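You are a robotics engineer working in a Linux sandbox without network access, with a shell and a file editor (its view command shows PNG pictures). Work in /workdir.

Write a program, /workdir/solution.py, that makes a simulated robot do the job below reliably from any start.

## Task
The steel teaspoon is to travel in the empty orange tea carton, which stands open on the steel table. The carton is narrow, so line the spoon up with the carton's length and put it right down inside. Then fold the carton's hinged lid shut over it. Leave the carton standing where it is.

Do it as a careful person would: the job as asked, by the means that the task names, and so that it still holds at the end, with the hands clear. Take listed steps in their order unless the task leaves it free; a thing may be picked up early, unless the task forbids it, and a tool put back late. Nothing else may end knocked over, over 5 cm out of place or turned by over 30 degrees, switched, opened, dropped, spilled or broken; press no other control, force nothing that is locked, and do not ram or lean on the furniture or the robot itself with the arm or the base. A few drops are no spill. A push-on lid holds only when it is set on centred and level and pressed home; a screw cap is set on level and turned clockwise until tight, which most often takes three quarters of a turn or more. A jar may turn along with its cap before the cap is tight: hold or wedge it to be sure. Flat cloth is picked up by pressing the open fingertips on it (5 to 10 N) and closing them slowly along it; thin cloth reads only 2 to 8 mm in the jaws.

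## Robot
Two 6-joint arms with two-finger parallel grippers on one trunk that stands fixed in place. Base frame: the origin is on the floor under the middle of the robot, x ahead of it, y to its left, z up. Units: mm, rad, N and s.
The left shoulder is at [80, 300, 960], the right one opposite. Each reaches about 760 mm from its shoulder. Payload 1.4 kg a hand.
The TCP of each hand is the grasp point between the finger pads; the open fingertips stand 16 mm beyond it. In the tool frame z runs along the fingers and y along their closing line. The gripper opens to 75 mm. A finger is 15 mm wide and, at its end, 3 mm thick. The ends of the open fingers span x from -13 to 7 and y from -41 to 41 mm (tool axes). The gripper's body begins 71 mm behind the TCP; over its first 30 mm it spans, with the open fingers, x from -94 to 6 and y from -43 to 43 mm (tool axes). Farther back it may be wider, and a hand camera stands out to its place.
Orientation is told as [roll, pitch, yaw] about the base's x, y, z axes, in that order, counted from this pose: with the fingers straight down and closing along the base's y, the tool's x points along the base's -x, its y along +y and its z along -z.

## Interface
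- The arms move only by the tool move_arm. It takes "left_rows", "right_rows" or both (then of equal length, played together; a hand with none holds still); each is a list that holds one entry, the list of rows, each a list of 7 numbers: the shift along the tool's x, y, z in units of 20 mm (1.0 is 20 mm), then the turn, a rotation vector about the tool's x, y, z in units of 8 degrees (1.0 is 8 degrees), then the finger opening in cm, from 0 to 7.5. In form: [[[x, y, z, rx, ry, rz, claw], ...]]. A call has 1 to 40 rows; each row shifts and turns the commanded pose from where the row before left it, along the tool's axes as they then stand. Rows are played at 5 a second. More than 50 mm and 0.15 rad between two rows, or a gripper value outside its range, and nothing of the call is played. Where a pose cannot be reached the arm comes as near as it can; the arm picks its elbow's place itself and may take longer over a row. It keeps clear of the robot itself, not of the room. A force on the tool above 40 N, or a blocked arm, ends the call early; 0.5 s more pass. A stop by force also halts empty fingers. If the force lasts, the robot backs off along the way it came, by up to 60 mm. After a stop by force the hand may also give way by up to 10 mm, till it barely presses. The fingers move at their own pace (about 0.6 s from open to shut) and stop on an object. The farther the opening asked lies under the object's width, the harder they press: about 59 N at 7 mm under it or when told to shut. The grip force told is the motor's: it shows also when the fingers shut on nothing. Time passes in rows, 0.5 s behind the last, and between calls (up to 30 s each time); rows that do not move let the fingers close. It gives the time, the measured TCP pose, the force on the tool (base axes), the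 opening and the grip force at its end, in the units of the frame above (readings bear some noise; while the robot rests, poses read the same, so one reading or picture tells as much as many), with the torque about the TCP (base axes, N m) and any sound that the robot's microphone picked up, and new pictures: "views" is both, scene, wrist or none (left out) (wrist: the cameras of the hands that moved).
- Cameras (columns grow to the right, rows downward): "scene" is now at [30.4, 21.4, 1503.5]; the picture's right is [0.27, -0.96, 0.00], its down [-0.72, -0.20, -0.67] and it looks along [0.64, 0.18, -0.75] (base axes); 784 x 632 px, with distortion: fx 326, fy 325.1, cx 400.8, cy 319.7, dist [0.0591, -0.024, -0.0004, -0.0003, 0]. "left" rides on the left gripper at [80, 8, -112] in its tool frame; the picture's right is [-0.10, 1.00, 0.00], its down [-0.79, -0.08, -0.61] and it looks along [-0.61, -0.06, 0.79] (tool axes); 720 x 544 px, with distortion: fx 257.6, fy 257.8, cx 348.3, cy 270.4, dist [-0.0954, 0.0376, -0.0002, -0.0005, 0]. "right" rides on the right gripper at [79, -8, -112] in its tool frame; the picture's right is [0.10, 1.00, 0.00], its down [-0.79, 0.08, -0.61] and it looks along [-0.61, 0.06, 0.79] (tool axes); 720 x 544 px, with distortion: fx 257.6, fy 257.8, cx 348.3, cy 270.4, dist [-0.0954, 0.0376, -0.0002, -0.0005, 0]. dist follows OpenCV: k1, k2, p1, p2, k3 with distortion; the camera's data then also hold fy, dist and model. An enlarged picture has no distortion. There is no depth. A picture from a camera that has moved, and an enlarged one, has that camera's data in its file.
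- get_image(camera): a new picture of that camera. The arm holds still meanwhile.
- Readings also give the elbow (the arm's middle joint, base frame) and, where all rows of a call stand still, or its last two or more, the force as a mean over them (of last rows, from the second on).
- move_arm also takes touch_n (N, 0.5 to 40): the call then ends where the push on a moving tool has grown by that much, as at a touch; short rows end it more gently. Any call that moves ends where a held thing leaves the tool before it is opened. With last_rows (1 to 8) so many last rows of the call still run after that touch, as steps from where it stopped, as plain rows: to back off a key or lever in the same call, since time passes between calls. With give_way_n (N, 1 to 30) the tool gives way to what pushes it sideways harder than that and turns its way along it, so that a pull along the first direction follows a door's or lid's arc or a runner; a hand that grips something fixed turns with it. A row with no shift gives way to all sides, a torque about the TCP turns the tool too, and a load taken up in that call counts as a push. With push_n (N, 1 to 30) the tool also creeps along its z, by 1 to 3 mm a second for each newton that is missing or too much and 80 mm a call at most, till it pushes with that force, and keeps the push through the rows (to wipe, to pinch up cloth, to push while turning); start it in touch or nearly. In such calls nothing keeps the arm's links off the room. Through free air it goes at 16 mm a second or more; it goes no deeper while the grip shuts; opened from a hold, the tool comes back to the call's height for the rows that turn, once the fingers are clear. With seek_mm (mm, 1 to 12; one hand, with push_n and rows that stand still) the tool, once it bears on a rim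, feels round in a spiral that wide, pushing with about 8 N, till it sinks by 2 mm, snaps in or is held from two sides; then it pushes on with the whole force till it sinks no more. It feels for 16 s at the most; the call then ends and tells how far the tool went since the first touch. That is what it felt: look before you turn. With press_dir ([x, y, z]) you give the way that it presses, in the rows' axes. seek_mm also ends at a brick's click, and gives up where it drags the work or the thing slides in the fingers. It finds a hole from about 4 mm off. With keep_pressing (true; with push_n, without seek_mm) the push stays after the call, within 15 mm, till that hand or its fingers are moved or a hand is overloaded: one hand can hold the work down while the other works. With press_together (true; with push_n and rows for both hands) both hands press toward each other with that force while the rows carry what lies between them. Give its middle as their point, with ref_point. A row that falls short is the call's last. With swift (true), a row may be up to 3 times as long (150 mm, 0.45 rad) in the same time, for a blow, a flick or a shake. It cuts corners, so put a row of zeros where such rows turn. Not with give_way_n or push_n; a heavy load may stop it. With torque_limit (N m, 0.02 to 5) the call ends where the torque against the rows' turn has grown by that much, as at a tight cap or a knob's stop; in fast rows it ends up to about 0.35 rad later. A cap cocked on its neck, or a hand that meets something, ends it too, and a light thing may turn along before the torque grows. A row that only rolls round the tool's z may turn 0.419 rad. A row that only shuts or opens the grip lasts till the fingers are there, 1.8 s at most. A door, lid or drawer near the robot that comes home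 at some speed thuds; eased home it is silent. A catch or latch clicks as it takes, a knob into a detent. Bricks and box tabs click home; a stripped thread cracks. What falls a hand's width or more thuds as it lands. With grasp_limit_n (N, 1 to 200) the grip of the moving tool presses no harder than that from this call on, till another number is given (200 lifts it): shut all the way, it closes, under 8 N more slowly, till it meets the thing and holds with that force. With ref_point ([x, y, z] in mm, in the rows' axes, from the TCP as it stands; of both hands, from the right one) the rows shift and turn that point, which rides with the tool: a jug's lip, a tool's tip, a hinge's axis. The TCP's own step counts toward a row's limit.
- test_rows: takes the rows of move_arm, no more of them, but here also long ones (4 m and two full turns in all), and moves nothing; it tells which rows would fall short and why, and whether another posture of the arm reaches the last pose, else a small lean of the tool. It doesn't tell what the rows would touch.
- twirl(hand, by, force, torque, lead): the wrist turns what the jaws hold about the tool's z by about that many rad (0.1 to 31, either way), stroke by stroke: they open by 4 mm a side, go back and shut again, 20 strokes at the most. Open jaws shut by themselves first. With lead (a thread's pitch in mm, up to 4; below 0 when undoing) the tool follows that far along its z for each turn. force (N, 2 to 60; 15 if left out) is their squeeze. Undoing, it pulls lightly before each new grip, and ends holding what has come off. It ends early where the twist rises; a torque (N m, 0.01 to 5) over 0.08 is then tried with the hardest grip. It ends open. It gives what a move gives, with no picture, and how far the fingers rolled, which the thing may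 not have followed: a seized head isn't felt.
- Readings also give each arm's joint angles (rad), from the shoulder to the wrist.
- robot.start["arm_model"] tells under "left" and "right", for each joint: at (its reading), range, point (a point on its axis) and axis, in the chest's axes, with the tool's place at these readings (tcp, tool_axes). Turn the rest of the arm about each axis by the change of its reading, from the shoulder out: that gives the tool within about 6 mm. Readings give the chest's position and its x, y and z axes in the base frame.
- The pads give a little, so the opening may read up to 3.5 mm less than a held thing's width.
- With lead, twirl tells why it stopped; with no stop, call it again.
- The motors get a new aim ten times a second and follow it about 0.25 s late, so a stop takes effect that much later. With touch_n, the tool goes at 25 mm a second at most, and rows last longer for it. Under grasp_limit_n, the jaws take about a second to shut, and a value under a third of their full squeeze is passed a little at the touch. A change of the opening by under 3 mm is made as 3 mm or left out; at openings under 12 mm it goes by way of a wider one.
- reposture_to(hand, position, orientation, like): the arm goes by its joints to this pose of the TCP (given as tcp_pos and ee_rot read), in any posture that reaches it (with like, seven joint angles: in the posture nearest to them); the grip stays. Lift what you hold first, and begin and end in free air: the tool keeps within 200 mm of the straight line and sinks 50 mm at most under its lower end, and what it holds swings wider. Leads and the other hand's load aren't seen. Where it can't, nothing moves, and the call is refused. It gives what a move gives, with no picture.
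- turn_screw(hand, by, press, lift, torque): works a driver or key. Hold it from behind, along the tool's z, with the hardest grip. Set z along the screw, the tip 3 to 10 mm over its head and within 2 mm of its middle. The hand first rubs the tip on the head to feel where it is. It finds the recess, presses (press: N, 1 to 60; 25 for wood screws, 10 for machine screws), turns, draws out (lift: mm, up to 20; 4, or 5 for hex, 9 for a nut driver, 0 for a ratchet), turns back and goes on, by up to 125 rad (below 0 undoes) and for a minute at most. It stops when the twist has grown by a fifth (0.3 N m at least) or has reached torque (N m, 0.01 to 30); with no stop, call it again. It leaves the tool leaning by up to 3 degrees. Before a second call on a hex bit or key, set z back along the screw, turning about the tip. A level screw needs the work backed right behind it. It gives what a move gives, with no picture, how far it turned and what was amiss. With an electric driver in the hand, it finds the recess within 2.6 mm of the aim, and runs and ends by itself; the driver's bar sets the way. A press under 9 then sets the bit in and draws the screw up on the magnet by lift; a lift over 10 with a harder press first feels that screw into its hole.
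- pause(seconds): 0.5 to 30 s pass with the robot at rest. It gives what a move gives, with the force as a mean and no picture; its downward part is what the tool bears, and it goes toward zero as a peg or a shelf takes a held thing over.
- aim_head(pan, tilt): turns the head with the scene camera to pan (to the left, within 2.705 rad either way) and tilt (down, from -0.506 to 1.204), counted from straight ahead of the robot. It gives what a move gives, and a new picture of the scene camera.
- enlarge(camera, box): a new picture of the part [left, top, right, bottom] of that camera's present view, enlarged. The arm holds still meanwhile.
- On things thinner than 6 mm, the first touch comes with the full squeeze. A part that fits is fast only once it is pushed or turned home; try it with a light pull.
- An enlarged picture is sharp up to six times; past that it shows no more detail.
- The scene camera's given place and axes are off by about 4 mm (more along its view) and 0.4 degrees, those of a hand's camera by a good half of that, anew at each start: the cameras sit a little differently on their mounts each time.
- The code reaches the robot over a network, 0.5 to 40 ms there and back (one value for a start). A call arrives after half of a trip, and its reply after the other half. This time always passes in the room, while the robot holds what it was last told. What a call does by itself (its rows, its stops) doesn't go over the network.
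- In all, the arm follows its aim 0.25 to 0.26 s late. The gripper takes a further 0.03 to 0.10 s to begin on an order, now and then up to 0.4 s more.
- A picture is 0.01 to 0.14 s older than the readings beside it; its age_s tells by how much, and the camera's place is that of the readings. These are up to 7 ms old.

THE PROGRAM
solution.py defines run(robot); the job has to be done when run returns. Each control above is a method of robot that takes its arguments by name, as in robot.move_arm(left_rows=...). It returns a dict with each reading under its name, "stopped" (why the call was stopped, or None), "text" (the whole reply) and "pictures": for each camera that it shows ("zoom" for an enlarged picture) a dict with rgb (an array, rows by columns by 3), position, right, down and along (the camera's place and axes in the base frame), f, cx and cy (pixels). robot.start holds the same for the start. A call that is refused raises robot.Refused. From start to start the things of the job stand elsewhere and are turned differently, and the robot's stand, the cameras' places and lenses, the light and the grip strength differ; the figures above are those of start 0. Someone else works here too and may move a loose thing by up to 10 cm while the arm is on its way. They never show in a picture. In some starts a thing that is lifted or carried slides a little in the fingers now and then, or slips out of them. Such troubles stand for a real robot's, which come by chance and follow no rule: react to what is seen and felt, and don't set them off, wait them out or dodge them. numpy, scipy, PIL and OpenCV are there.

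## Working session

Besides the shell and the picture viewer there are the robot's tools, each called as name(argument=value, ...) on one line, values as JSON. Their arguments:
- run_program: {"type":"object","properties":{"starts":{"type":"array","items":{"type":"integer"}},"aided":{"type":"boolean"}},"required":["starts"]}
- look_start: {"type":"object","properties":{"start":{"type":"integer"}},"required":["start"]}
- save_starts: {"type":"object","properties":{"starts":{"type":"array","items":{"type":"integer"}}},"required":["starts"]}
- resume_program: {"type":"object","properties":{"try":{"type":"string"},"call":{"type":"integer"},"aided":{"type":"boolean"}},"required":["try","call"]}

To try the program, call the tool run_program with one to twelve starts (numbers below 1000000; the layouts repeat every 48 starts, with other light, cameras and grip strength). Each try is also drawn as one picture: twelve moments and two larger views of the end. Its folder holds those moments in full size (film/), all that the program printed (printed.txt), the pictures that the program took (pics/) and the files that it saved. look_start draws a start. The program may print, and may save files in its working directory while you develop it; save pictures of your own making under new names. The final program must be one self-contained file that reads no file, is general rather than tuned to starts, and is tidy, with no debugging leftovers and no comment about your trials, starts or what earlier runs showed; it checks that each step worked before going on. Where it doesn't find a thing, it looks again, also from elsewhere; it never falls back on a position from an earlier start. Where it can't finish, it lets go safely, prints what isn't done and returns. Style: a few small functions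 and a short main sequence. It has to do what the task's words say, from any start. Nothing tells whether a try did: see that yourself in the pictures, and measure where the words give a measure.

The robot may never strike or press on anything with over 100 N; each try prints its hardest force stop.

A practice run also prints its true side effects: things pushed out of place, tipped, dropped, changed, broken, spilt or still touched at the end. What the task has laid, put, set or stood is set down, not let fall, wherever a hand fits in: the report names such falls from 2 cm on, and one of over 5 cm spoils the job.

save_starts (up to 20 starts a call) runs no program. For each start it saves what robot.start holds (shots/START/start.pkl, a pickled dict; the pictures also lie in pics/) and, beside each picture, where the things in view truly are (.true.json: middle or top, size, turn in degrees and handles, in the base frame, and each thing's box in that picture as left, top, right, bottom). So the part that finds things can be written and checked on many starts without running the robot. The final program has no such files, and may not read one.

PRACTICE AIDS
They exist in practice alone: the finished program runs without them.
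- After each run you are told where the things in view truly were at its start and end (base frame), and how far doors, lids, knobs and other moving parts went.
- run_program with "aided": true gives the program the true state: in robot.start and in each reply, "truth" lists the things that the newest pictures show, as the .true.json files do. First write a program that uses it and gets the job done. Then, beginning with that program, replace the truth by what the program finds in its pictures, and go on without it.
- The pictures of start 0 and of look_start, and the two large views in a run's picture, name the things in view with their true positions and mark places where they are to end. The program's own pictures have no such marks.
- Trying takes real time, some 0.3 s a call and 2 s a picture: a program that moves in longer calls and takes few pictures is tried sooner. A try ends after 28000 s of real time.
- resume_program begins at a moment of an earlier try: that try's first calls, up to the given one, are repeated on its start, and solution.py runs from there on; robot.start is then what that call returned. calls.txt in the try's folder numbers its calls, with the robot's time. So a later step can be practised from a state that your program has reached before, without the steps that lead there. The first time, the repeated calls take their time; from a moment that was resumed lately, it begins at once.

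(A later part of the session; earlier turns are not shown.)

View /workdir/view/m0.png

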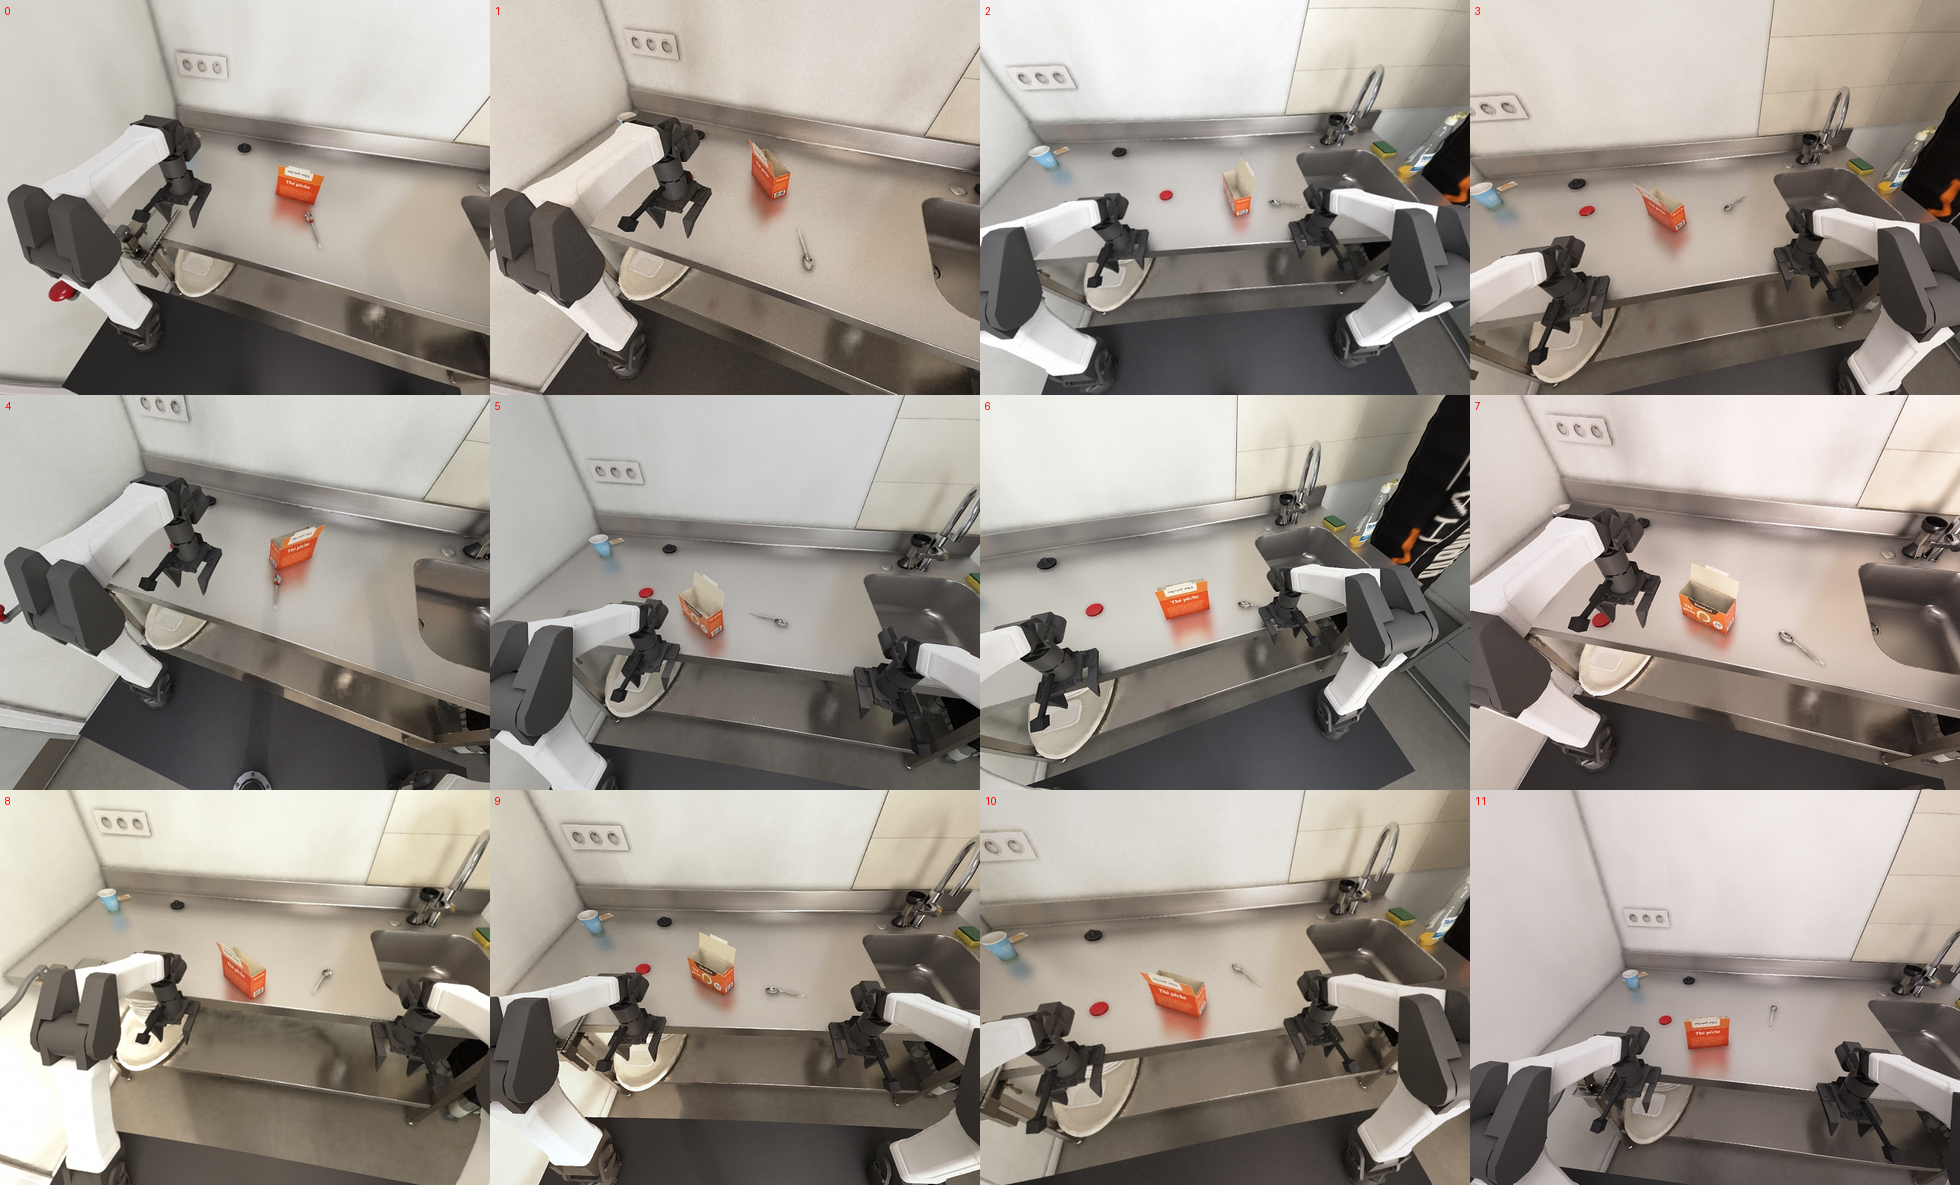

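```bash
cd /workdir; mkdir -p dev; cat > dev/base.py <<'E'
import numpy as np, cv2, pickle
from scipy.spatial.transform import Rotation as Rot
R0=np.diag([-1.,1.,-1.])
def rot_of(rpy): return Rot.from_euler('xyz',rpy).as_matrix()@R0
def pose(r,h): return np.array(r[h+'_tcp_pos'],float), rot_of(r[h+'_ee_rot'])
def rows_between(p0,Ra,p1,Rb,claw,step=30.,turn=0.12,n=None):
    rv=Rot.from_matrix(Ra.T@Rb).as_rotvec()
    if n is None: n=int(max(1,np.ceil(np.linalg.norm(p1-p0)/step),np.ceil(np.linalg.norm(rv)/turn)))
    rows=[];R=Ra.copy();dR=Rot.from_rotvec(rv/n).as_matrix()
    for i in range(n):
        rows.append([*(R.T@(p1-p0)/n/20),*(np.degrees(rv/n)/8),claw]); R=R@dR
    return [[float(v) for v in r] for r in rows]
def Rz(a): return Rot.from_euler('z',a,degrees=True).as_matrix()
def Ry(a): return Rot.from_euler('y',a,degrees=True).as_matrix()
def Rx(a): return Rot.from_euler('x',a,degrees=True).as_matrix()
def project(pic,P):
    P=np.atleast_2d(P)-pic['position']
    z=P@pic['along'];x=P@pic['right']/z;y=P@pic['down']/z
    d=pic.get('dist')
    if d is not None:
        k1,k2,p1,p2,k3=d;r2=x*x+y*y;g=1+k1*r2+k2*r2**2+k3*r2**3
        x,y=x*g+2*p1*x*y+p2*(r2+2*x*x),y*g+p1*(r2+2*y*y)+2*p2*x*y
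    return np.stack([pic['f']*x+pic['cx'],pic.get('fy',pic['f'])*y+pic['cy']],1)
class Arm:
    def __init__(s,robot,h):
        s.robot=robot;s.h=h;s.p,s.R=pose(robot.start,h);s.claw=7.5
    def go(s,p=None,R=None,claw=None,step=30.,turn=0.12,**kw):
        p=s.p if p is None else np.array(p,float);R=s.R if R is None else R
        if claw is not None: s.claw=claw
        rows=rows_between(s.p,s.R,p,R,s.claw,step,turn)
        while rows:
            r=s.robot.move_arm(**{s.h+'_rows':[rows[:40]]},**kw);rows=rows[40:]
        s.p,s.R=p,R
        q,Q=pose(r,s.h)
        print(s.h,'cmd',p.round(1),'err',(q-p).round(1),np.degrees(Rot.from_matrix(Q@R.T).as_rotvec()).round(1),'F',r[s.h+'_contact_force'],'w',r[s.h+'_grip_width'],'stop',r['stopped'])
        return r
def zoom(robot,pic,P,half,cam='scene'):
    u,v=project(pic,P)[0]
    return robot.enlarge(camera=cam,box=[int(u-half),int(v-half),int(u+half),int(v+half)])
def thing(r,name):
    return [t for t in r['truth'] if t['name']==name][0]
E
cat > dev/e1.py <<'E'
def run(robot):
    s=robot.start
    print(s['truth'])
    pic=s['pictures']['scene']
    b=thing(s,'tea box');sp=thing(s,'teaspoon')
    r=zoom(robot,pic,np.array(b['centre'])+[0,0,25],65); print(r['text']); print({k:(v if k!='rgb' else v.shape) for k,v in r['pictures']['zoom'].items()})
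    zoom(robot,pic,np.array(sp['centre']),50)
    R=Arm(robot,'right');L=Arm(robot,'left')
    r=R.go([300,-300,1150]);print(r['text'])
    r=R.go([380,-80,1200],Ry(-80)@R0,views='scene')
    pic=r['pictures']['scene']
    zoom(robot,pic,R.p-R.R[:,2]*60,110)
    r=R.go(claw=0)
    r=R.go(claw=0)
    zoom(robot,pic,R.p-R.R[:,2]*60,110)
    r=R.go(R=Rx(90)@R.R)
    zoom(robot,pic,R.p-R.R[:,2]*60,110)
    r=R.go(R=Rx(-180)@R.R) if 0 else None
    r=R.go([380,-200,1200],R0,claw=7.5)
    c=np.array(b['centre'])
    r=R.go([c[0],c[1],1150],R0,views='both')
    print(r['text'])
    r=R.go(claw=0,views='wrist')
    r=R.go(claw=0,views='wrist')
E
cat dev/base.py dev/e1.py > solution.py
```

```text
(no output)
```

run_program(starts=[7], aided=true)

```text
start 7: the program ran to its end; ended at 16 s after 14 calls; force stops 0; side effects: none; picture: runs/005_start7/film.png
truly, at the start (base frame, mm): teaspoon middle [383.0, -135.0, 911.0], turned 59.0 degrees; tea box middle [436.0, 138.0, 954.0], turned -108.0 degrees; tea box lid middle [471.0, 126.0, 1036.0], turned to 105.0 degrees (shut 0.0, open 105.0); red jar lid middle [363.0, 450.0, 907.0], turned -90.0 degrees; can opener head middle [245.0, 693.0, 917.0], slid to -0.0 (shut 0.0, open 100.0)
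truly, at the end (base frame, mm): teaspoon middle [383.0, -135.0, 911.0], turned 59.0 degrees; tea box middle [436.0, 138.0, 954.0], turned -108.0 degrees; tea box lid middle [471.0, 126.0, 1036.0], turned to 105.0 degrees (shut 0.0, open 105.0); red jar lid middle [363.0, 450.0, 907.0], turned -90.0 degrees; can opener head middle [245.0, 693.0, 917.0], slid to -0.0 (shut 0.0, open 100.0)
truly, parts that move: tea box lid turns from 0 (shut) to 105 (open) degrees: 105 at the start, 105 to 105 on the way, 105 at the end; can opener head slides from 0 (shut) to 100 (open) mm: -0 at the start, -0 to -0 on the way, -0 at the end
[102.9, 300.1, 1223.0]
right_tcp_pos: [237.5, -460.6, 1034.7]
right_ee_rot: [-0.007, 0.004, -0.005]
right_contact_force: [0.3, -0.4, -0.7]
right_torque: [0.0, -0.02, 0.02]
right_grip_width: 75.0
right_gripper_force: 0.2
right_joint angles: [-0.623, 0.024, 0.0, 1.585, 1.531, 1.578, -0.62]
right_elbow: [81.0, -315.1, 1224.0]
right hand out of reach, approached as far as the arm can: row 1 (row 1: joint 4 at its end (1 is at the shoulder); short by 27.0 mm and 0.0 rad)
right joints allow a turn about the tool's z of: [2.443, -1.047]
chest position: [0.1, -0.1, 960.0]
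chest axes: [[1.0, 0.0, 0.0], [0.0, 1.0, 0.0], [0.0, 0.0, 1.0]]
head pan, tilt: [0.201, 0.866]
right cmd [ 380.  -80. 1200.] err [ -61.9 -159.8 -113. ] [ 0.2  0.1 -0. ] F [1.3, -0.1, 2.7] w 75.0 stop None
right cmd [ 380.  -80. 1200.] err [ -61.9 -159.9 -113. ] [0.1 0.  0.2] F [0.4, 2.4, 1.4] w 0.0 stop None
right cmd [ 380.  -80. 1200.] err [ -61.8 -159.9 -113.1] [0.1 0.  0.3] F [-0.7, 1.9, 1.2] w 0.0 stop None
right cmd [ 380.  -80. 1200.] err [ -62.1 -160.3 -112. ] [-0.2 -0.3 -0.2] F [1.4, 1.3, 0.5] w 0.0 stop None
right cmd [ 380. -200. 1200.] err [ -62.6 -132.6 -115.3] [ 17.  -14.4 -14.3] F [-1.2, 0.1, -1.0] w 74.3 stop None
right cmd [ 436.  138. 1150.] err [ -59.4 -332.9  -36.6] [ 16.8 -14.7 -13.6] F [-3.5, -1.3, -3.9] w 74.3 stop None
time_s: 14.2
left_tcp_pos: [303.4, 299.7, 1032.9]
left_ee_rot: [0.005, 0.013, -0.009]
left_contact_force: [-0.3, -0.7, 0.3]
left_torque: [-0.01, 0.0, 0.02]
left_grip_width: 75.0
left_gripper_force: 0.1
left_joint angles: [0.005, 0.087, 0.0, 1.527, 1.539, 1.576, -0.003]
left_elbow: [102.9, 300.1, 1223.0]
right_tcp_pos: [376.6, -194.9, 1113.4]
right_ee_rot: [0.326, -0.215, -0.276]
right_contact_force: [-3.5, -1.3, -3.9]
right_torque: [0.06, -0.06, 0.03]
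right_grip_width: 74.3
right_gripper_force: 0.1
right_joint angles: [0.164, 0.206, 0.0, 1.072, 1.532, 1.365, 0.438]
right_elbow: [133.2, -288.0, 1218.0]
right hand out of reach, approached as far as the arm can: row 6 (row 6: joint 4 at its end (1 is at the shoulder); short by 20.0 mm and 0.0 rad)
right joints allow a turn about the tool's z of: [1.571, -0.175]
chest position: [0.1, -0.1, 960.0]
chest axes: [[1.0, 0.0, 0.0], [0.0, 1.0, 0.0], [0.0, 0.0, 1.0]]
head pan, tilt: [0.201, 0.866]
right cmd [ 436.  138. 1150.] err [ -59.8 -333.1  -36.8] [ 16.6 -14.6 -13.8] F [2.3, -1.0, 1.5] w 0.0 stop None
right cmd [ 436.  138. 1150.] err [ -59.7 -333.2  -36.9] [ 16.6 -14.6 -13.8] F [-0.5, -1.5, -0.2] w 0.0 stop None
```

```bash
cd /workdir; ls -R runs/005_start7; cat runs/005_start7/calls.txt; head -c 5000 runs/005_start7/printed.txt
```

```text
runs/005_start7:
calls.txt
film
film.png
pics
printed.txt
solution.py

runs/005_start7/film:
00_0s.png
01_0s.png
02_4s.png
03_4s.png
04_4s.png
05_9s.png
06_9s.png
07_14s.png
08_14s.png
09_14s.png
10_16s.png
11_16s.png

runs/005_start7/pics:
000_left.json
000_left.png
000_right.json
000_right.png
000_scene.json
000_scene.png
001_zoom.json
001_zoom.png
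002_zoom.json
002_zoom.png
004_scene.json
004_scene.png
005_zoom.json
005_zoom.png
008_zoom.json
008_zoom.png
011_zoom.json
011_zoom.png
013_right.json
013_right.png
013_scene.json
013_scene.png
014_right.json
014_right.png
015_right.json
015_right.png
1 0.1 s enlarge
2 0.1 s enlarge
3 0.8 s move_arm
4 3.7 s move_arm
5 3.7 s enlarge
6 4.8 s move_arm
7 5.6 s move_arm
8 5.6 s enlarge
9 9.1 s move_arm
10 9.1 s enlarge
11 12.4 s move_arm
12 14.2 s move_arm
13 15.3 s move_arm
14 16.0 s move_arm
[{'name': 'teaspoon', 'centre': [383.0, -135.0, 911.0], 'size': [140.0, 29.0, 14.0], 'yaw': 59.0, 'tilt': 0, 'foot_top_z': [904.0, 918.0], 'handles': [[373.0, -152.0, 911.0]]}, {'name': 'tea box', 'centre': [436.0, 138.0, 954.0], 'size': [150.0, 58.0, 100.0], 'yaw': -108.0, 'tilt': 0, 'foot_top_z': [904.0, 1004.0]}, {'name': 'tea box lid', 'centre': [471.0, 126.0, 1036.0], 'handles': [[478.0, 118.0, 1067.0]], 'moves': 'turns', 'axis': [0.3, 0.95, 0.0], 'pivot': [464.0, 129.0, 1005.0], 'now': 105.0, 'shut_open': [0.0, 105.0]}, {'name': 'red jar lid', 'centre': [363.0, 450.0, 907.0], 'size': [53.0, 53.0, 7.0], 'yaw': -90.0, 'tilt': 0, 'foot_top_z': [904.0, 911.0]}, {'name': 'can opener head', 'centre': [245.0, 693.0, 917.0], 'handles': [[242.0, 693.0, 982.0]], 'moves': 'slides', 'axis': [0.0, 0.0, 1.0], 'now': -0.0, 'shut_open': [0.0, 100.0]}]
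4.89 times; it has an f, cx and cy of its own
{'position': array([  30.6,   15.6, 1501.8]), 'right': array([ 0.1991, -0.98  ,  0.    ]), 'down': array([-0.7459, -0.1515, -0.6485]), 'along': array([ 0.6356,  0.1291, -0.7612]), 'f': 1865.5, 'cx': 502.9, 'cy': 272.6, 'age_s': 0.034, 'rgb': (636, 784, 3)}
right cmd [ 300. -300. 1150.] err [ -62.5 -160.6 -115.3] [ 0.1  0.1 -0.1] F [0.3, -0.4, -0.7] w 75.0 stop None
time_s: 0.8
left_tcp_pos: [303.4, 299.6, 1032.9]
left_ee_rot: [0.005, 0.013, -0.009]
left_contact_force: [-0.7, -0.7, 0.0]
left_torque: [0.0, 0.01, 0.0]
left_grip_width: 75.0
left_gripper_force: 0.1
left_joint angles: [0.005, 0.087, 0.0, 1.527, 1.539, 1.576, -0.003]
left_elbow: [102.9, 300.1, 1223.0]
right_tcp_pos: [237.5, -460.6, 1034.7]
right_ee_rot: [-0.007, 0.004, -0.005]
right_contact_force: [0.3, -0.4, -0.7]
right_torque: [0.0, -0.02, 0.02]
right_grip_width: 75.0
right_gripper_force: 0.2
right_joint angles: [-0.623, 0.024, 0.0, 1.585, 1.531, 1.578, -0.62]
right_elbow: [81.0, -315.1, 1224.0]
right hand out of reach, approached as far as the arm can: row 1 (row 1: joint 4 at its end (1 is at the shoulder); short by 27.0 mm and 0.0 rad)
right joints allow a turn about the tool's z of: [2.443, -1.047]
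chest position: [0.1, -0.1, 960.0]
chest axes: [[1.0, 0.0, 0.0], [0.0, 1.0, 0.0], [0.0, 0.0, 1.0]]
head pan, tilt: [0.201, 0.866]
right cmd [ 380.  -80. 1200.] err [ -61.9 -159.8 -113. ] [ 0.2  0.1 -0. ] F [1.3, -0.1, 2.7] w 75.0 stop None
right cmd [ 380.  -80. 1200.] err [ -61.9 -159.9 -113. ] [0.1 0.  0.2] F [0.4, 2.4, 1.4] w 0.0 stop None
right cmd [ 380.  -80. 1200.] err [ -61.8 -159.9 -113.1] [0.1 0.  0.3] F [-0.7, 1.9, 1.2] w 0.0 stop None
right cmd [ 380.  -80. 1200.] err [ -62.1 -160.3 -112. ] [-0.2 -0.3 -0.2] F [1.4, 1.3, 0.5] w 0.0 stop None
right cmd [ 380. -200. 1200.] err [ -62.6 -132.6 -115.3] [ 17.  -14.4 -14.3] F [-1.2, 0.1, -1.0] w 74.3 stop None
right cmd [ 436.  138. 1150.] err [ -59.4 -332.9  -36.6] [ 16.8 -14.7 -13.6] F [-3.5, -1.3, -3.9] w 74.3 stop None
time_s: 14.2
left_tcp_pos: [303.4, 299.7, 1032.9]
left_ee_rot: [0.005, 0.013, -0.009]
left_contact_force: [-0.3, -0.7, 0.3]
left_torque: [-0.01, 0.0, 0.02]
left_grip_width: 75.0
left_gripper_force: 0.1
left_joint angles: [0.005, 0.087, 0.0, 1.527, 1.539, 1.576, -0.003]
left_elbow: [102.9, 300.1, 1223.0]
right_tcp_pos: [376.6, -194.9, 1113.4]
right_ee_rot: [0.326, -0.215, -0.276]
right_contact_force: [-3.5, -1.3, -3.9]
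right_torque: [0.06, -0.06, 0.03]
right_grip_width: 74.3
right_gripper_force: 0.1
right_joint angles: [0.164, 0.206, 0.0, 1.072, 1.532, 1.365, 0.438]
right_elbow: [133.2, -288.0, 1218.0]
right hand out of reach, approached as far as the arm can: row 6 (row 6: joint 4 at its end (1 is at the shoulder); short by 20.0 mm and 0.0 rad)
right joints allow a turn about the tool's z of: [1.571, -0.175]
chest position: [0.1, -0.1, 960.0]
chest axes: [[1.0, 0.0, 0.0], [0.0, 1.0, 0.0], [0.0, 0.0, 1.0]]
head pan, tilt: [0.201, 0.866]
right cmd [ 436.  138. 1150.] err [ -59.8 -333.1  -36.8] [ 16.6 -14.6 -13.8] F [2.3, -1.0, 1.5] w 0.0 stop None
right cmd [ 436.  138. 1150.] err [ -59.7 -333.2  -36.9] [ 16.6 -14.6 -13.8] F [-0.5, -1.5, -0.2] w 0.0 stop None
```

View /workdir/runs/005_start7/film.png

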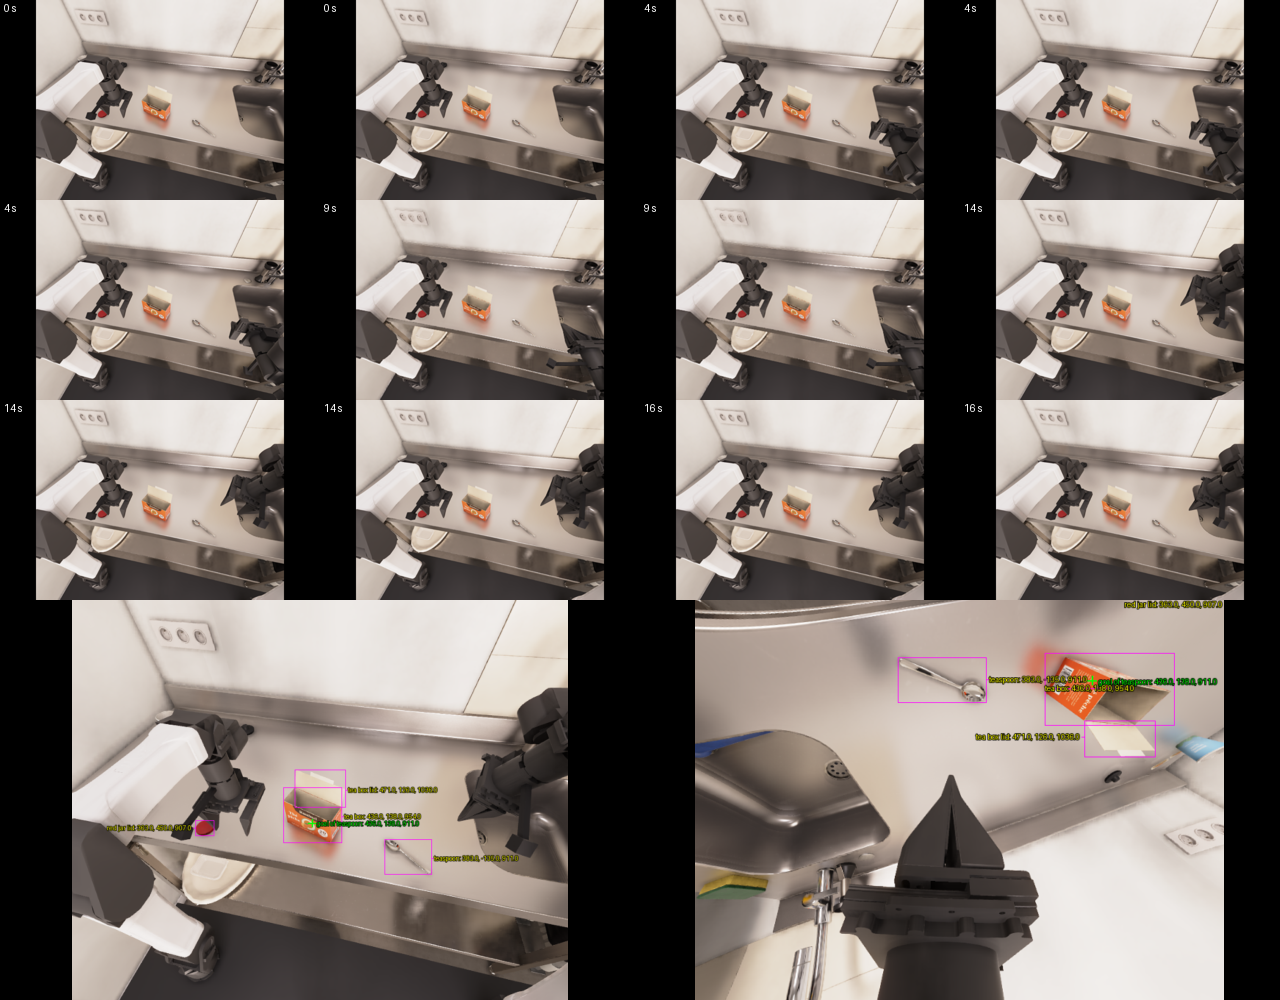

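View /workdir/runs/005_start7/pics/001_zoom.png

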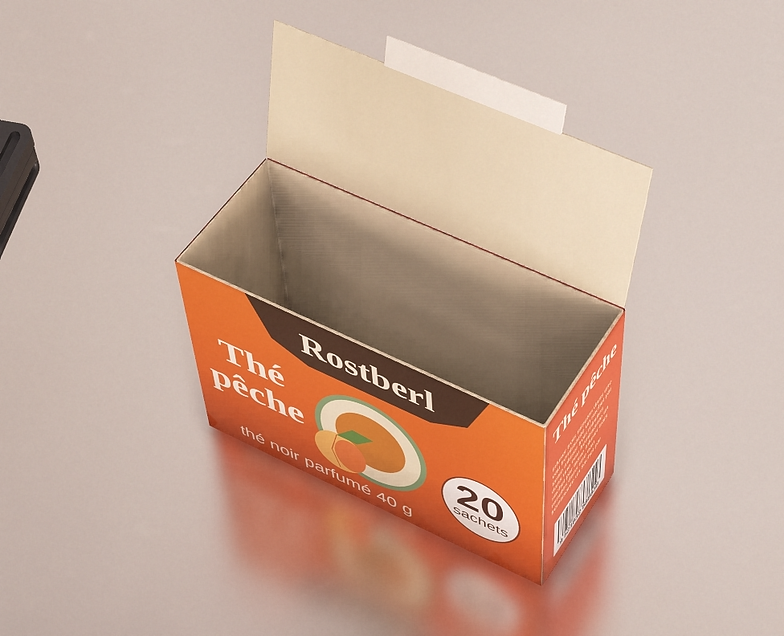

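View /workdir/runs/005_start7/pics/002_zoom.png

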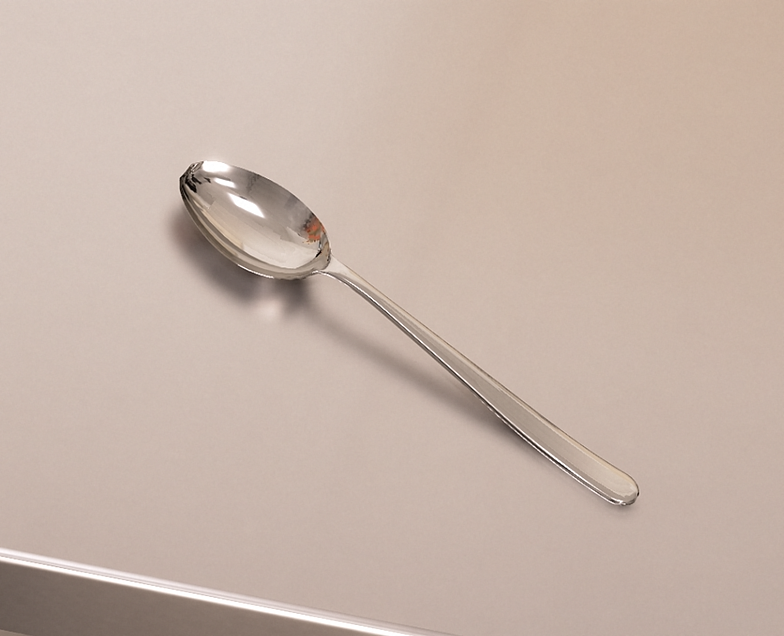

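```bash
cd /workdir; cat > dev/kin0.py <<'E'
class Kin:
    def __init__(s,start,h):
        m=start['arm_model'][h]
        idx=[0,1,3,4,5,6];s.idx=idx
        s.o=np.array(start['chest position'],float)
        s.q0=np.array(m['at'])[idx];s.rng=np.array(m['range'])[idx]
        s.pt=np.array(m['point'])[idx]+s.o;ax=np.array(m['axis'])[idx];s.ax=ax/np.linalg.norm(ax,axis=1)[:,None]
        s.tcp=np.array(m['tcp'])+s.o
        u,_,v=np.linalg.svd(np.array(m['tool_axes']).T);s.T=u@v
    def fk(s,q):
        R=np.eye(3);t=np.zeros(3);A=[];P=[]
        for a,p,d in zip(s.ax,s.pt,q-s.q0):
            A.append(R@a);P.append(R@p+t)
            r=Rot.from_rotvec(a*d).as_matrix()
            t=t+R@(p-r@p);R=R@r
        return R@s.tcp+t,R@s.T,np.array(A),np.array(P)
    def ik(s,p,R,q=None):
        q=s.q0.copy() if q is None else q.copy()
        for it in range(100):
            a,B,A,P=s.fk(q)
            e=np.r_[p-a,200*Rot.from_matrix(R@B.T).as_rotvec()]
            if np.linalg.norm(e)<0.05:break
            J=np.vstack([np.cross(A,a-P).T,200*A.T])
            dq=np.linalg.solve(J.T@J+25*np.eye(6),J.T@e);dq*=min(1,0.3/np.abs(dq).max())
            q=np.clip(q+dq,s.rng[:,0],s.rng[:,1])
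        return q,np.linalg.norm(e)
E
cat dev/base.py dev/kin0.py > dev/lib0.py; cat > t.py <<'E'
import sys;sys.path.insert(0,'dev')
from lib0 import *
d=pickle.load(open('shots/7/start.pkl','rb'))
K=Kin(d,'right')
print(d['arm_model'])
for q in [K.q0,np.array([0.164, 0.206, 1.072, 1.532, 1.365, 0.438]),np.array([0,0,np.pi/2,np.pi/2,np.pi/2,0])]:
    p,R,A,P=K.fk(q);print(p.round(1),Rot.from_matrix(R@R0).as_euler('xyz').round(3));print(P.round(1));print(A.round(3))
for s in range(0,52,5):
  d=pickle.load(open(f'shots/{s}/start.pkl','rb'))
  for h in ['left','right']:
    K=Kin(d,h);p,R,A,P=K.fk(np.array([0,0,np.pi/2,np.pi/2,np.pi/2,0]));print(s,h,p.round(1),Rot.from_matrix(R@R0).as_euler('xyz').round(4),P[3].round(1),d['chest position'])
E
python3 t.py
```

```text
{'left': {'at': [0.00541, 0.08692, 0.0, 1.52664, 1.53955, 1.57621, -0.00349], 'range': [[-2.58309, 3.01942], [-1.53589, 2.05949], [0.0, 0.0], [0.03491, 3.05433], [-1.53589, 1.53589], [0.03491, 3.10669], [-2.05949, 2.05949]], 'point': [[60.0, 300.0, -40.9], [80.0, 299.9, 0.0], [80.0, 299.9, 0.0], [102.9, 299.7, 263.0], [350.2, 298.4, 312.5], [388.9, 298.2, 238.1], [349.0, 298.6, 203.2]], 'axis': [[0.0, 0.0, -1.0], [0.0053, 1.0, 0.0], [0.0, 0.0, 0.0], [0.0053, 1.0, 0.0], [0.0053, 1.0, 0.0], [0.9999, -0.0053, -0.0114], [0.0114, -0.0055, 0.9999]], 'slides': [False, False, False, False, False, False, False], 'tcp': [303.5, 299.8, 72.7], 'tool_axes': [[-0.9999, 0.0088, 0.0114], [0.0088, 0.9999, 0.0054], [-0.0114, 0.0055, -0.9999]]}, 'right': {'at': [-0.63146, 0.02409, 0.0, 1.58458, 1.52926, 1.57848, -0.62745], 'range': [[-2.58309, 3.01942], [-1.53589, 2.05949], [0.0, 0.0], [0.03491, 3.05433], [-1.53589, 1.53589], [0.03491, 3.10669], [-2.05949, 2.05949]], 'point': [[60.0, -300.0, -40.9], [76.2, -311.8, 0.0], [76.2, -311.8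, 0.0], [81.3, -315.5, 263.9], [280.7, -461.4, 314.6], [312.8, -484.9, 240.7], [280.9, -461.9, 205.3]], 'axis': [[0.0, 0.0, 1.0], [0.5903, 0.8072, 0.0], [0.0, 0.0, 0.0], [0.5903, 0.8072, 0.0], [0.5903, 0.8072, 0.0], [-0.8072, 0.5903, -0.0035], [-0.0017, -0.0083, -1.0]], 'slides': [False, False, False, False, False, False, False], 'tcp': [236.7, -462.8, 74.4], 'tool_axes': [[-1.0, 0.004, 0.0016], [0.004, 1.0, -0.0083], [-0.0017, -0.0083, -1.0]]}}
[ 236.8 -462.9 1034.4] [-0.008  0.002 -0.004]
[[  60.1 -300.1  919.1]
 [  76.3 -311.9  960. ]
 [  81.4 -315.6 1223.9]
 [ 280.8 -461.5 1274.6]
 [ 312.9 -485.  1200.7]
 [ 281.  -462.  1165.3]]
[[ 0.     0.     1.   ]
 [ 0.59   0.807  0.   ]
 [ 0.59   0.807  0.   ]
 [ 0.59   0.807  0.   ]
 [-0.807  0.59  -0.003]
 [-0.002 -0.008 -1.   ]]
[ 376.6 -194.8 1113.4] [ 0.326 -0.214 -0.275]
[[  60.1 -300.1  919.1]
 [  79.9 -296.8  960. ]
 [ 133.1 -288.  1218.4]
 [ 347.4 -252.5 1346.6]
 [ 408.  -242.5 1289.4]
 [ 381.1 -239.7 1244. ]]
[[ 0.     0.     1.   ]
 [-0.163  0.987  0.   ]
 [-0.163  0.987  0.   ]
 [-0.163  0.987 -0.   ]
 [-0.933 -0.154 -0.325]
 [ 0.281  0.254 -0.926]]
[ 281.1 -300.1 1043.7] [-0.  0.  0.]
[[  60.1 -300.1  919.1]
 [  80.1 -300.1  960. ]
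 [  80.1 -300.  1224. ]
 [ 325.1 -300.1 1284. ]
 [ 364.6 -300.1 1209.9]
 [ 325.1 -300.1 1174.7]]
[[ 0.  0.  1.]
 [-0.  1.  0.]
 [-0.  1.  0.]
 [-0.  1.  0.]
 [-1. -0.  0.]
 [-0. -0. -1.]]
0 left [ 281.   300.  1043.7] [ 0.0001 -0.     -0.    ] [ 325.  300. 1284.] [-0.0, 0.0, 960.0]
0 right [ 281.  -300.  1043.7] [-0.      0.      0.0001] [ 325. -300. 1284.] [-0.0, 0.0, 960.0]
5 left [ 281.   299.9 1043.7] [ 0.     -0.     -0.0001] [ 325.   299.8 1284. ] [-0.0, -0.1, 960.0]
5 right [ 280.9 -300.1 1043.7] [-0.0001  0.0001  0.0001] [ 325. -300. 1284.] [-0.0, -0.1, 960.0]
10 left [ 280.9  299.9 1043.8] [-0.      0.0001 -0.    ] [ 325.   299.9 1284.1] [-0.0, -0.1, 960.1]
10 right [ 281.  -300.1 1043.8] [-0.      0.     -0.0002] [ 325.  -300.1 1284.2] [-0.0, -0.1, 960.1]
15 left [ 281.   300.  1043.8] [ 0. -0. -0.] [ 325.   300.  1284.1] [0.0, 0.0, 960.1]
15 right [ 281.  -300.  1043.8] [ 0.      0.     -0.0001] [ 325.  -300.  1284.1] [0.0, 0.0, 960.1]
20 left [ 281.1  299.9 1043.7] [ 0.     -0.0001 -0.0001] [ 325.1  299.9 1284.1] [0.1, -0.1, 960.0]
20 right [ 281.1 -300.1 1043.7] [ 0.     -0.0001  0.0001] [ 325.1 -300.1 1284.1] [0.1, -0.1, 960.0]
25 left [ 281.   300.  1043.6] [-0.0001  0.      0.0001] [ 325.   300.  1283.9] [-0.1, 0.0, 959.9]
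25 right [ 280.9 -300.  1043.5] [-0.      0.0001 -0.0001] [ 324.9 -300.  1283.8] [-0.1, 0.0, 959.9]
30 left [ 281.2  299.9 1043.6] [ 0.      0.     -0.0001] [ 325.2  299.8 1284. ] [0.3, -0.1, 960.0]
30 right [ 281.3 -300.1 1043.7] [ 0.     -0.0002  0.    ] [ 325.2 -300.1 1284. ] [0.3, -0.1, 960.0]
35 left [ 281.   299.9 1043.6] [-0.      0.      0.0001] [ 325.   299.9 1283.9] [-0.0, -0.1, 959.9]
35 right [ 280.9 -300.1 1043.6] [0.     0.0001 0.    ] [ 325.  -300.  1283.9] [-0.0, -0.1, 959.9]
40 left [ 280.9  300.  1043.7] [ 0.0001 -0.      0.    ] [ 324.9  300.  1284. ] [-0.1, -0.0, 960.0]
40 right [ 280.9 -300.  1043.6] [ 0.     -0.      0.0001] [ 324.9 -300.  1283.9] [-0.1, -0.0, 960.0]
45 left [ 281.   300.  1043.6] [-0.0001  0.0002 -0.0001] [ 325.1  300.  1283.9] [-0.0, 0.0, 959.9]
45 right [ 281.  -300.  1043.6] [ 0.     -0.0001 -0.0001] [ 325.  -300.  1283.9] [-0.0, 0.0, 959.9]
50 left [ 281.   300.  1043.6] [-0.0001 -0.      0.    ] [ 325.   300.  1283.9] [-0.0, 0.0, 959.9]
50 right [ 281.  -300.  1043.7] [ 0.      0.0001 -0.    ] [ 325.  -300.  1283.9] [-0.0, 0.0, 959.9]
```

```bash
cd /workdir; cat > dev/kin.py <<'E'
JLO=np.array([-2.583,-1.536,0.035,-1.536,0.035,-2.059]);JHI=np.array([3.019,2.059,3.054,1.536,3.107,2.059])
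def ik(h,p,R):
    """vectorised analytic ik -> joints (...,6), margin (rad; negative if out of reach)"""
    sg=1. if h=='left' else -1.
    x,z=R[...,:,0],R[...,:,2]
    W=p-44.*x-166.2*z-np.array([60.,300.*sg,960.])
    yaw=np.arctan2(W[...,1],W[...,0]);c,s=np.cos(yaw),np.sin(yaw)
    zr,zn=z[...,0]*c+z[...,1]*s,-z[...,0]*s+z[...,1]*c
    pitch=np.arctan2(zr,-z[...,2])
    side=np.arcsin(np.clip(zn,-1,1))
    a=np.hypot(W[...,0],W[...,1])-20-74.1*np.sin(pitch);b=W[...,2]+74.1*np.cos(pitch)
    D=np.hypot(a,b);L1,L2=264.,np.hypot(245,60)
    bend=np.arccos(np.clip((D*D-L1*L1-L2*L2)/(2*L1*L2),-1,1))
    q2=np.arctan2(a,b)-np.arctan2(L2*np.sin(bend),L1+L2*np.cos(bend))
    q3=bend+np.arctan2(60,245)
    q4=1.5*np.pi-pitch-q2-q3
    u=np.stack([-np.cos(pitch)*c,-np.cos(pitch)*s,-np.sin(pitch)],-1)
    q6=np.arctan2((np.cross(u,x)*z).sum(-1),(u*x).sum(-1))
    q=np.stack([-sg*yaw,q2,q3,q4,np.pi/2+sg*side,-sg*q6],-1)
    m=np.minimum(q-JLO,JHI-q).min(-1)
    return q,np.minimum(m,(L1+L2-D)/100)
E
cat dev/base.py dev/kin0.py dev/kin.py > dev/lib0.py; cat > t.py <<'E'
import sys;sys.path.insert(0,'dev')
from lib0 import *
d=pickle.load(open('shots/7/start.pkl','rb'))
rng=np.random.default_rng(0)
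for h in ['left','right']:
    K=Kin(d,h)
    for i in range(4):
        q=np.array([0,.5,1.2,.8,1.57,0])+rng.uniform(-.6,.6,6)
        p,R,_,_=K.fk(q);print(h,q.round(3),ik(h,p,R)[0].round(3),ik(h,p,R)[1])
# reachable radial tilt for tcp at r,z with roll 0 and 90,118
for roll in [0,90,115]:
  print('roll',roll)
  for z in [912,950,1000,1050,1100,1150,1200]:
    row=[]
    for r in [300,400,450,500,550,600,650,700,750]:
        ok=[t for t in range(-40,120,2) if ik('right',np.array([60+r,-300,z]),Ry(-t)@R0@Rz(roll))[1]>0.03]
        row.append(f'{r}:{min(ok):3d}..{max(ok):3d}' if ok else f'{r}:   -    ')
    print(z,'  '.join(row))
E
python3 t.py
```

```text
left [0.164 0.224 0.649 0.22  1.946 0.495] [0.164 0.224 0.649 1.79  1.946 0.495] -0.2543752312020393
left [ 0.128  0.775  1.252  1.322  1.949 -0.597] [ 0.128  0.776  1.251  2.893  1.949 -0.597] -1.3574905035074623
left [ 0.429 -0.06   1.476  0.411  2.006  0.05 ] [ 0.429 -0.059  1.475  1.982  2.006  0.05 ] -0.4456394751165762
left [-0.24   0.407  0.634  0.349  1.775  0.177] [-0.24   0.407  0.634  1.92   1.775  0.177] -0.38403433337426907
right [0.138 0.36  1.797 1.377 1.793 0.181] [0.138 0.361 1.796 2.948 1.793 0.18 ] -1.4120523768650104
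right [ 0.226  0.367  0.762  1.066  1.6   -0.228] [ 0.226  0.367  0.761  2.637  1.6   -0.228] -1.1014840094996607
right [-0.017  0.967  1.721  0.629  1.656 -0.214] [-0.017  0.968  1.72   2.201  1.656 -0.214] -0.6649757762566284
right [0.113 0.305 1.07  1.268 1.243 0.148] [0.113 0.306 1.069 2.84  1.242 0.148] -1.3038944617889459
roll 0
912 300: 56.. 72  400: 52..118  450: 52..118  500: 54..118  550: 56..118  600: 60..118  650: 64..118  700: 70..118  750: 78..118
950 300: 64.. 78  400: 58..118  450: 58..118  500: 58..118  550: 60..118  600: 64..118  650: 66..118  700: 72..118  750: 80..118
1000 300: 74.. 90  400: 64..118  450: 64..118  500: 64..118  550: 66..118  600: 68..118  650: 72..118  700: 76..118  750: 84..118
1050 300: 82..100  400: 72..118  450: 70..118  500: 70..118  550: 72..118  600: 74..118  650: 76..118  700: 82..118  750: 90..118
1100 300: 88..114  400: 78..118  450: 76..118  500: 76..118  550: 78..118  600: 78..118  650: 82..118  700: 86..118  750: 96..118
1150 300: 94..118  400: 84..118  450: 82..118  500: 82..118  550: 82..118  600: 84..118  650: 88..118  700: 92..118  750:108..118
1200 300:100..118  400: 90..118  450: 88..118  500: 88..118  550: 88..118  600: 90..118  650: 94..118  700: 98..118  750:   -    
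roll 90
912 300: 50..106  400: 46..118  450: 48..118  500: 48..118  550: 52..118  600: 54..118  650: 58..118  700: 64..118  750: 72..104
950 300: 58..110  400: 52..118  450: 52..118  500: 54..118  550: 56..118  600: 58..118  650: 62..118  700: 66..118  750: 74..108
1000 300: 68..118  400: 60..118  450: 58..118  500: 60..118  550: 60..118  600: 64..118  650: 66..118  700: 72..118  750: 78..112
1050 300: 76.. 92  400: 66..118  450: 66..118  500: 66..118  550: 66..118  600: 68..118  650: 72..118  700: 76..118  750: 84..114
1100 300: 82..104  400: 74..118  450: 72..118  500: 72..118  550: 72..118  600: 74..118  650: 76..118  700: 82..118  750: 90..112
1150 300: 88..118  400: 80..118  450: 78..118  500: 78..118  550: 78..118  600: 80..118  650: 82..118  700: 86..118  750:   -    
1200 300: 94..118  400: 86..118  450: 84..118  500: 84..118  550: 84..118  600: 84..118  650: 88..118  700: 94..118  750:   -    
roll 115
912 300: 48.. 94  400: 44.. 96  450: 46.. 98  500: 46..100  550: 50..102  600: 52..104  650: 56..104  700: 62..106  750: 70..100
950 300: 58.. 66  400: 50.. 96  450: 50.. 98  500: 52..100  550: 54..102  600: 56..104  650: 60..104  700: 64..106  750: 72..104
1000 300: 66.. 76  400: 58.. 96  450: 56.. 98  500: 58..100  550: 58..102  600: 60..104  650: 64..104  700: 68..106  750: 76..108
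1050 300: 74.. 86  400: 64.. 96  450: 64.. 98  500: 64..100  550: 64..102  600: 66..104  650: 70..104  700: 74..106  750: 82..108
1100 300: 82.. 94  400: 72.. 96  450: 70.. 98  500: 70..100  550: 70..102  600: 72..104  650: 74..104  700: 78..106  750: 88..108
1150 300: 86.. 94  400: 78.. 96  450: 76.. 98  500: 76..100  550: 76..102  600: 78..104  650: 80..104  700: 84..106  750:   -    
1200 300: 92.. 94  400: 84.. 96  450: 82.. 98  500: 80..100  550: 82..102  600: 82..104  650: 86..104  700: 90..106  750:   -    
```

```bash
cd /workdir; sed -i 's/q4=1.5\*np.pi-pitch/q4=np.pi-pitch/' dev/kin.py; cat dev/base.py dev/kin0.py dev/kin.py > dev/lib0.py; python3 t.py
```

```text
left [0.164 0.224 0.649 0.22  1.946 0.495] [0.164 0.224 0.649 0.22  1.946 0.495] 0.1075585842468945
left [ 0.128  0.775  1.252  1.322  1.949 -0.597] [ 0.128  0.776  1.251  1.323  1.949 -0.597] 0.21330582328743475
left [ 0.429 -0.06   1.476  0.411  2.006  0.05 ] [ 0.429 -0.059  1.475  0.411  2.006  0.05 ] 0.9527627883087689
left [-0.24   0.407  0.634  0.349  1.775  0.177] [-0.24   0.407  0.634  0.349  1.775  0.177] 0.09950232448227496
right [0.138 0.36  1.797 1.377 1.793 0.181] [0.138 0.361 1.796 1.377 1.793 0.18 ] 0.15874394992988705
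right [ 0.226  0.367  0.762  1.066  1.6   -0.228] [ 0.226  0.367  0.761  1.067  1.6   -0.228] 0.17367041597149466
right [-0.017  0.967  1.721  0.629  1.656 -0.214] [-0.017  0.968  1.72   0.63   1.656 -0.214] 0.9058205505382679
right [0.113 0.305 1.07  1.268 1.243 0.148] [0.113 0.306 1.069 1.269 1.242 0.148] 0.2669018650059509
roll 0
912 300:-20.. 72  400: -6.. 86  450:  2.. 88  500: 12.. 92  550: 24.. 96  600: 34..102  650: 46..108  700: 58..118  750: 76..118
950 300:-14.. 78  400:  0.. 92  450:  6.. 94  500: 16.. 96  550: 28..100  600: 38..106  650: 50..112  700: 62..118  750: 78..118
1000 300: -2.. 90  400:  8..100  450: 14..100  500: 24..102  550: 34..106  600: 44..110  650: 54..116  700: 66..118  750: 82..118
1050 300:  8..100  400: 16..106  450: 22..108  500: 30..108  550: 40..112  600: 50..116  650: 60..118  700: 72..118  750: 88..118
1100 300: 20..114  400: 24..114  450: 30..114  500: 38..116  550: 48..118  600: 56..118  650: 66..118  700: 78..118  750: 96..118
1150 300: 30..118  400: 34..118  450: 40..118  500: 48..118  550: 56..118  600: 64..118  650: 74..118  700: 86..118  750:108..118
1200 300: 40..118  400: 44..118  450: 50..118  500: 56..118  550: 64..118  600: 72..118  650: 82..118  700: 94..118  750:   -    
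roll 90
912 300:-22.. 62  400:-10.. 80  450: -4.. 84  500:  4.. 88  550: 14.. 92  600: 26..100  650: 36..108  700: 50..118  750: 68..104
950 300:-14.. 70  400: -6.. 86  450:  0.. 88  500:  8.. 92  550: 18.. 96  600: 28..102  650: 40..112  700: 52..118  750: 70..108
1000 300: -4.. 80  400:  2.. 92  450:  8.. 94  500: 14.. 98  550: 24..102  600: 34..108  650: 44..116  700: 56..118  750: 74..112
1050 300:  6.. 92  400: 10..100  450: 14..102  500: 20..104  550: 30..108  600: 40..114  650: 50..118  700: 62..118  750: 80..114
1100 300: 16..104  400: 20..108  450: 22..108  500: 28..110  550: 38..114  600: 46..118  650: 56..118  700: 70..118  750: 90..112
1150 300: 26..118  400: 28..116  450: 32..116  500: 38..118  550: 46..118  600: 54..118  650: 64..118  700: 76..118  750:   -    
1200 300: 36..118  400: 36..118  450: 40..118  500: 46..118  550: 54..118  600: 62..118  650: 72..118  700: 86..118  750:   -    
roll 115
912 300:-22.. 58  400:-12.. 78  450: -6.. 80  500:  0.. 86  550: 10.. 92  600: 20.. 98  650: 32..104  700: 46..106  750: 62..100
950 300:-14.. 66  400: -6.. 82  450: -2.. 86  500:  4.. 90  550: 14.. 94  600: 24..102  650: 36..104  700: 48..106  750: 66..104
1000 300: -4.. 76  400:  0.. 90  450:  6.. 92  500: 10.. 96  550: 18..100  600: 30..104  650: 40..104  700: 52..106  750: 70..108
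1050 300:  6.. 86  400:  8.. 96  450: 12.. 98  500: 18..100  550: 26..102  600: 36..104  650: 46..104  700: 58..106  750: 76..108
1100 300: 16.. 94  400: 18.. 96  450: 20.. 98  500: 24..100  550: 32..102  600: 42..104  650: 52..104  700: 64..106  750: 84..108
1150 300: 26.. 94  400: 26.. 96  450: 28.. 98  500: 32..100  550: 40..102  600: 50..104  650: 60..104  700: 72..106  750:   -    
1200 300: 34.. 94  400: 34.. 96  450: 36.. 98  500: 42..100  550: 50..102  600: 58..104  650: 68..104  700: 82..106  750:   -    
```

```bash
cd /workdir; cat > dev/e2.py <<'E'
def frame(z,x):
    z=np.array(z,float);z/=np.linalg.norm(z);x=np.array(x,float);x-=z*(x@z);x/=np.linalg.norm(x)
    return np.stack([x,np.cross(z,x),z],1)
def run(robot):
    s=robot.start
    R=Arm(robot,'right')
    r=robot.aim_head(pan=-0.1,tilt=0.65);pic=r['pictures']['scene']
    P=np.array([400,-20,1220.]);v=P-pic['position'];v/=np.linalg.norm(v)
    z=np.cross([0,0,1.],v);z/=np.linalg.norm(z)
    Ra=frame(z,-v)
    Rb=frame(z,np.cross(v,z))
    Rc=frame(z,v)
    Rd=frame(z,-np.cross(v,z))
    T=P+z*50
    for Q in (Ra,Rb,Rc,Rd): print(ik('right',T,Q))
    R.go([330,-420,1060],Ry(-25)@R0)
    R.go([400,-300,1150],Ry(-60)@R0)
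    out=[]
    for Q in (Rb,Rc,Rd,Ra):
        if ik('right',T,Q)[1]<0.02: continue
        for c in (0,7.5):
            R.go(T,Q,claw=c);r=R.go(views='wrist')
            z_=zoom(robot,pic,P,80)
            out.append((pose(r,'right'),r['right_grip_width'],r['pictures'],z_['pictures']))
    for c in (0,1.5,7.5):
        R.go(claw=c);r=R.go()
        z_=robot.enlarge(camera='right',box=[150,180,550,480])
        out.append((pose(r,'right'),r['right_grip_width'],r['pictures'],z_['pictures']))
    pickle.dump(out,open('grip.pkl','wb'))
E
cat dev/base.py dev/kin.py dev/e2.py > solution.py
```

```text
(no output)
```

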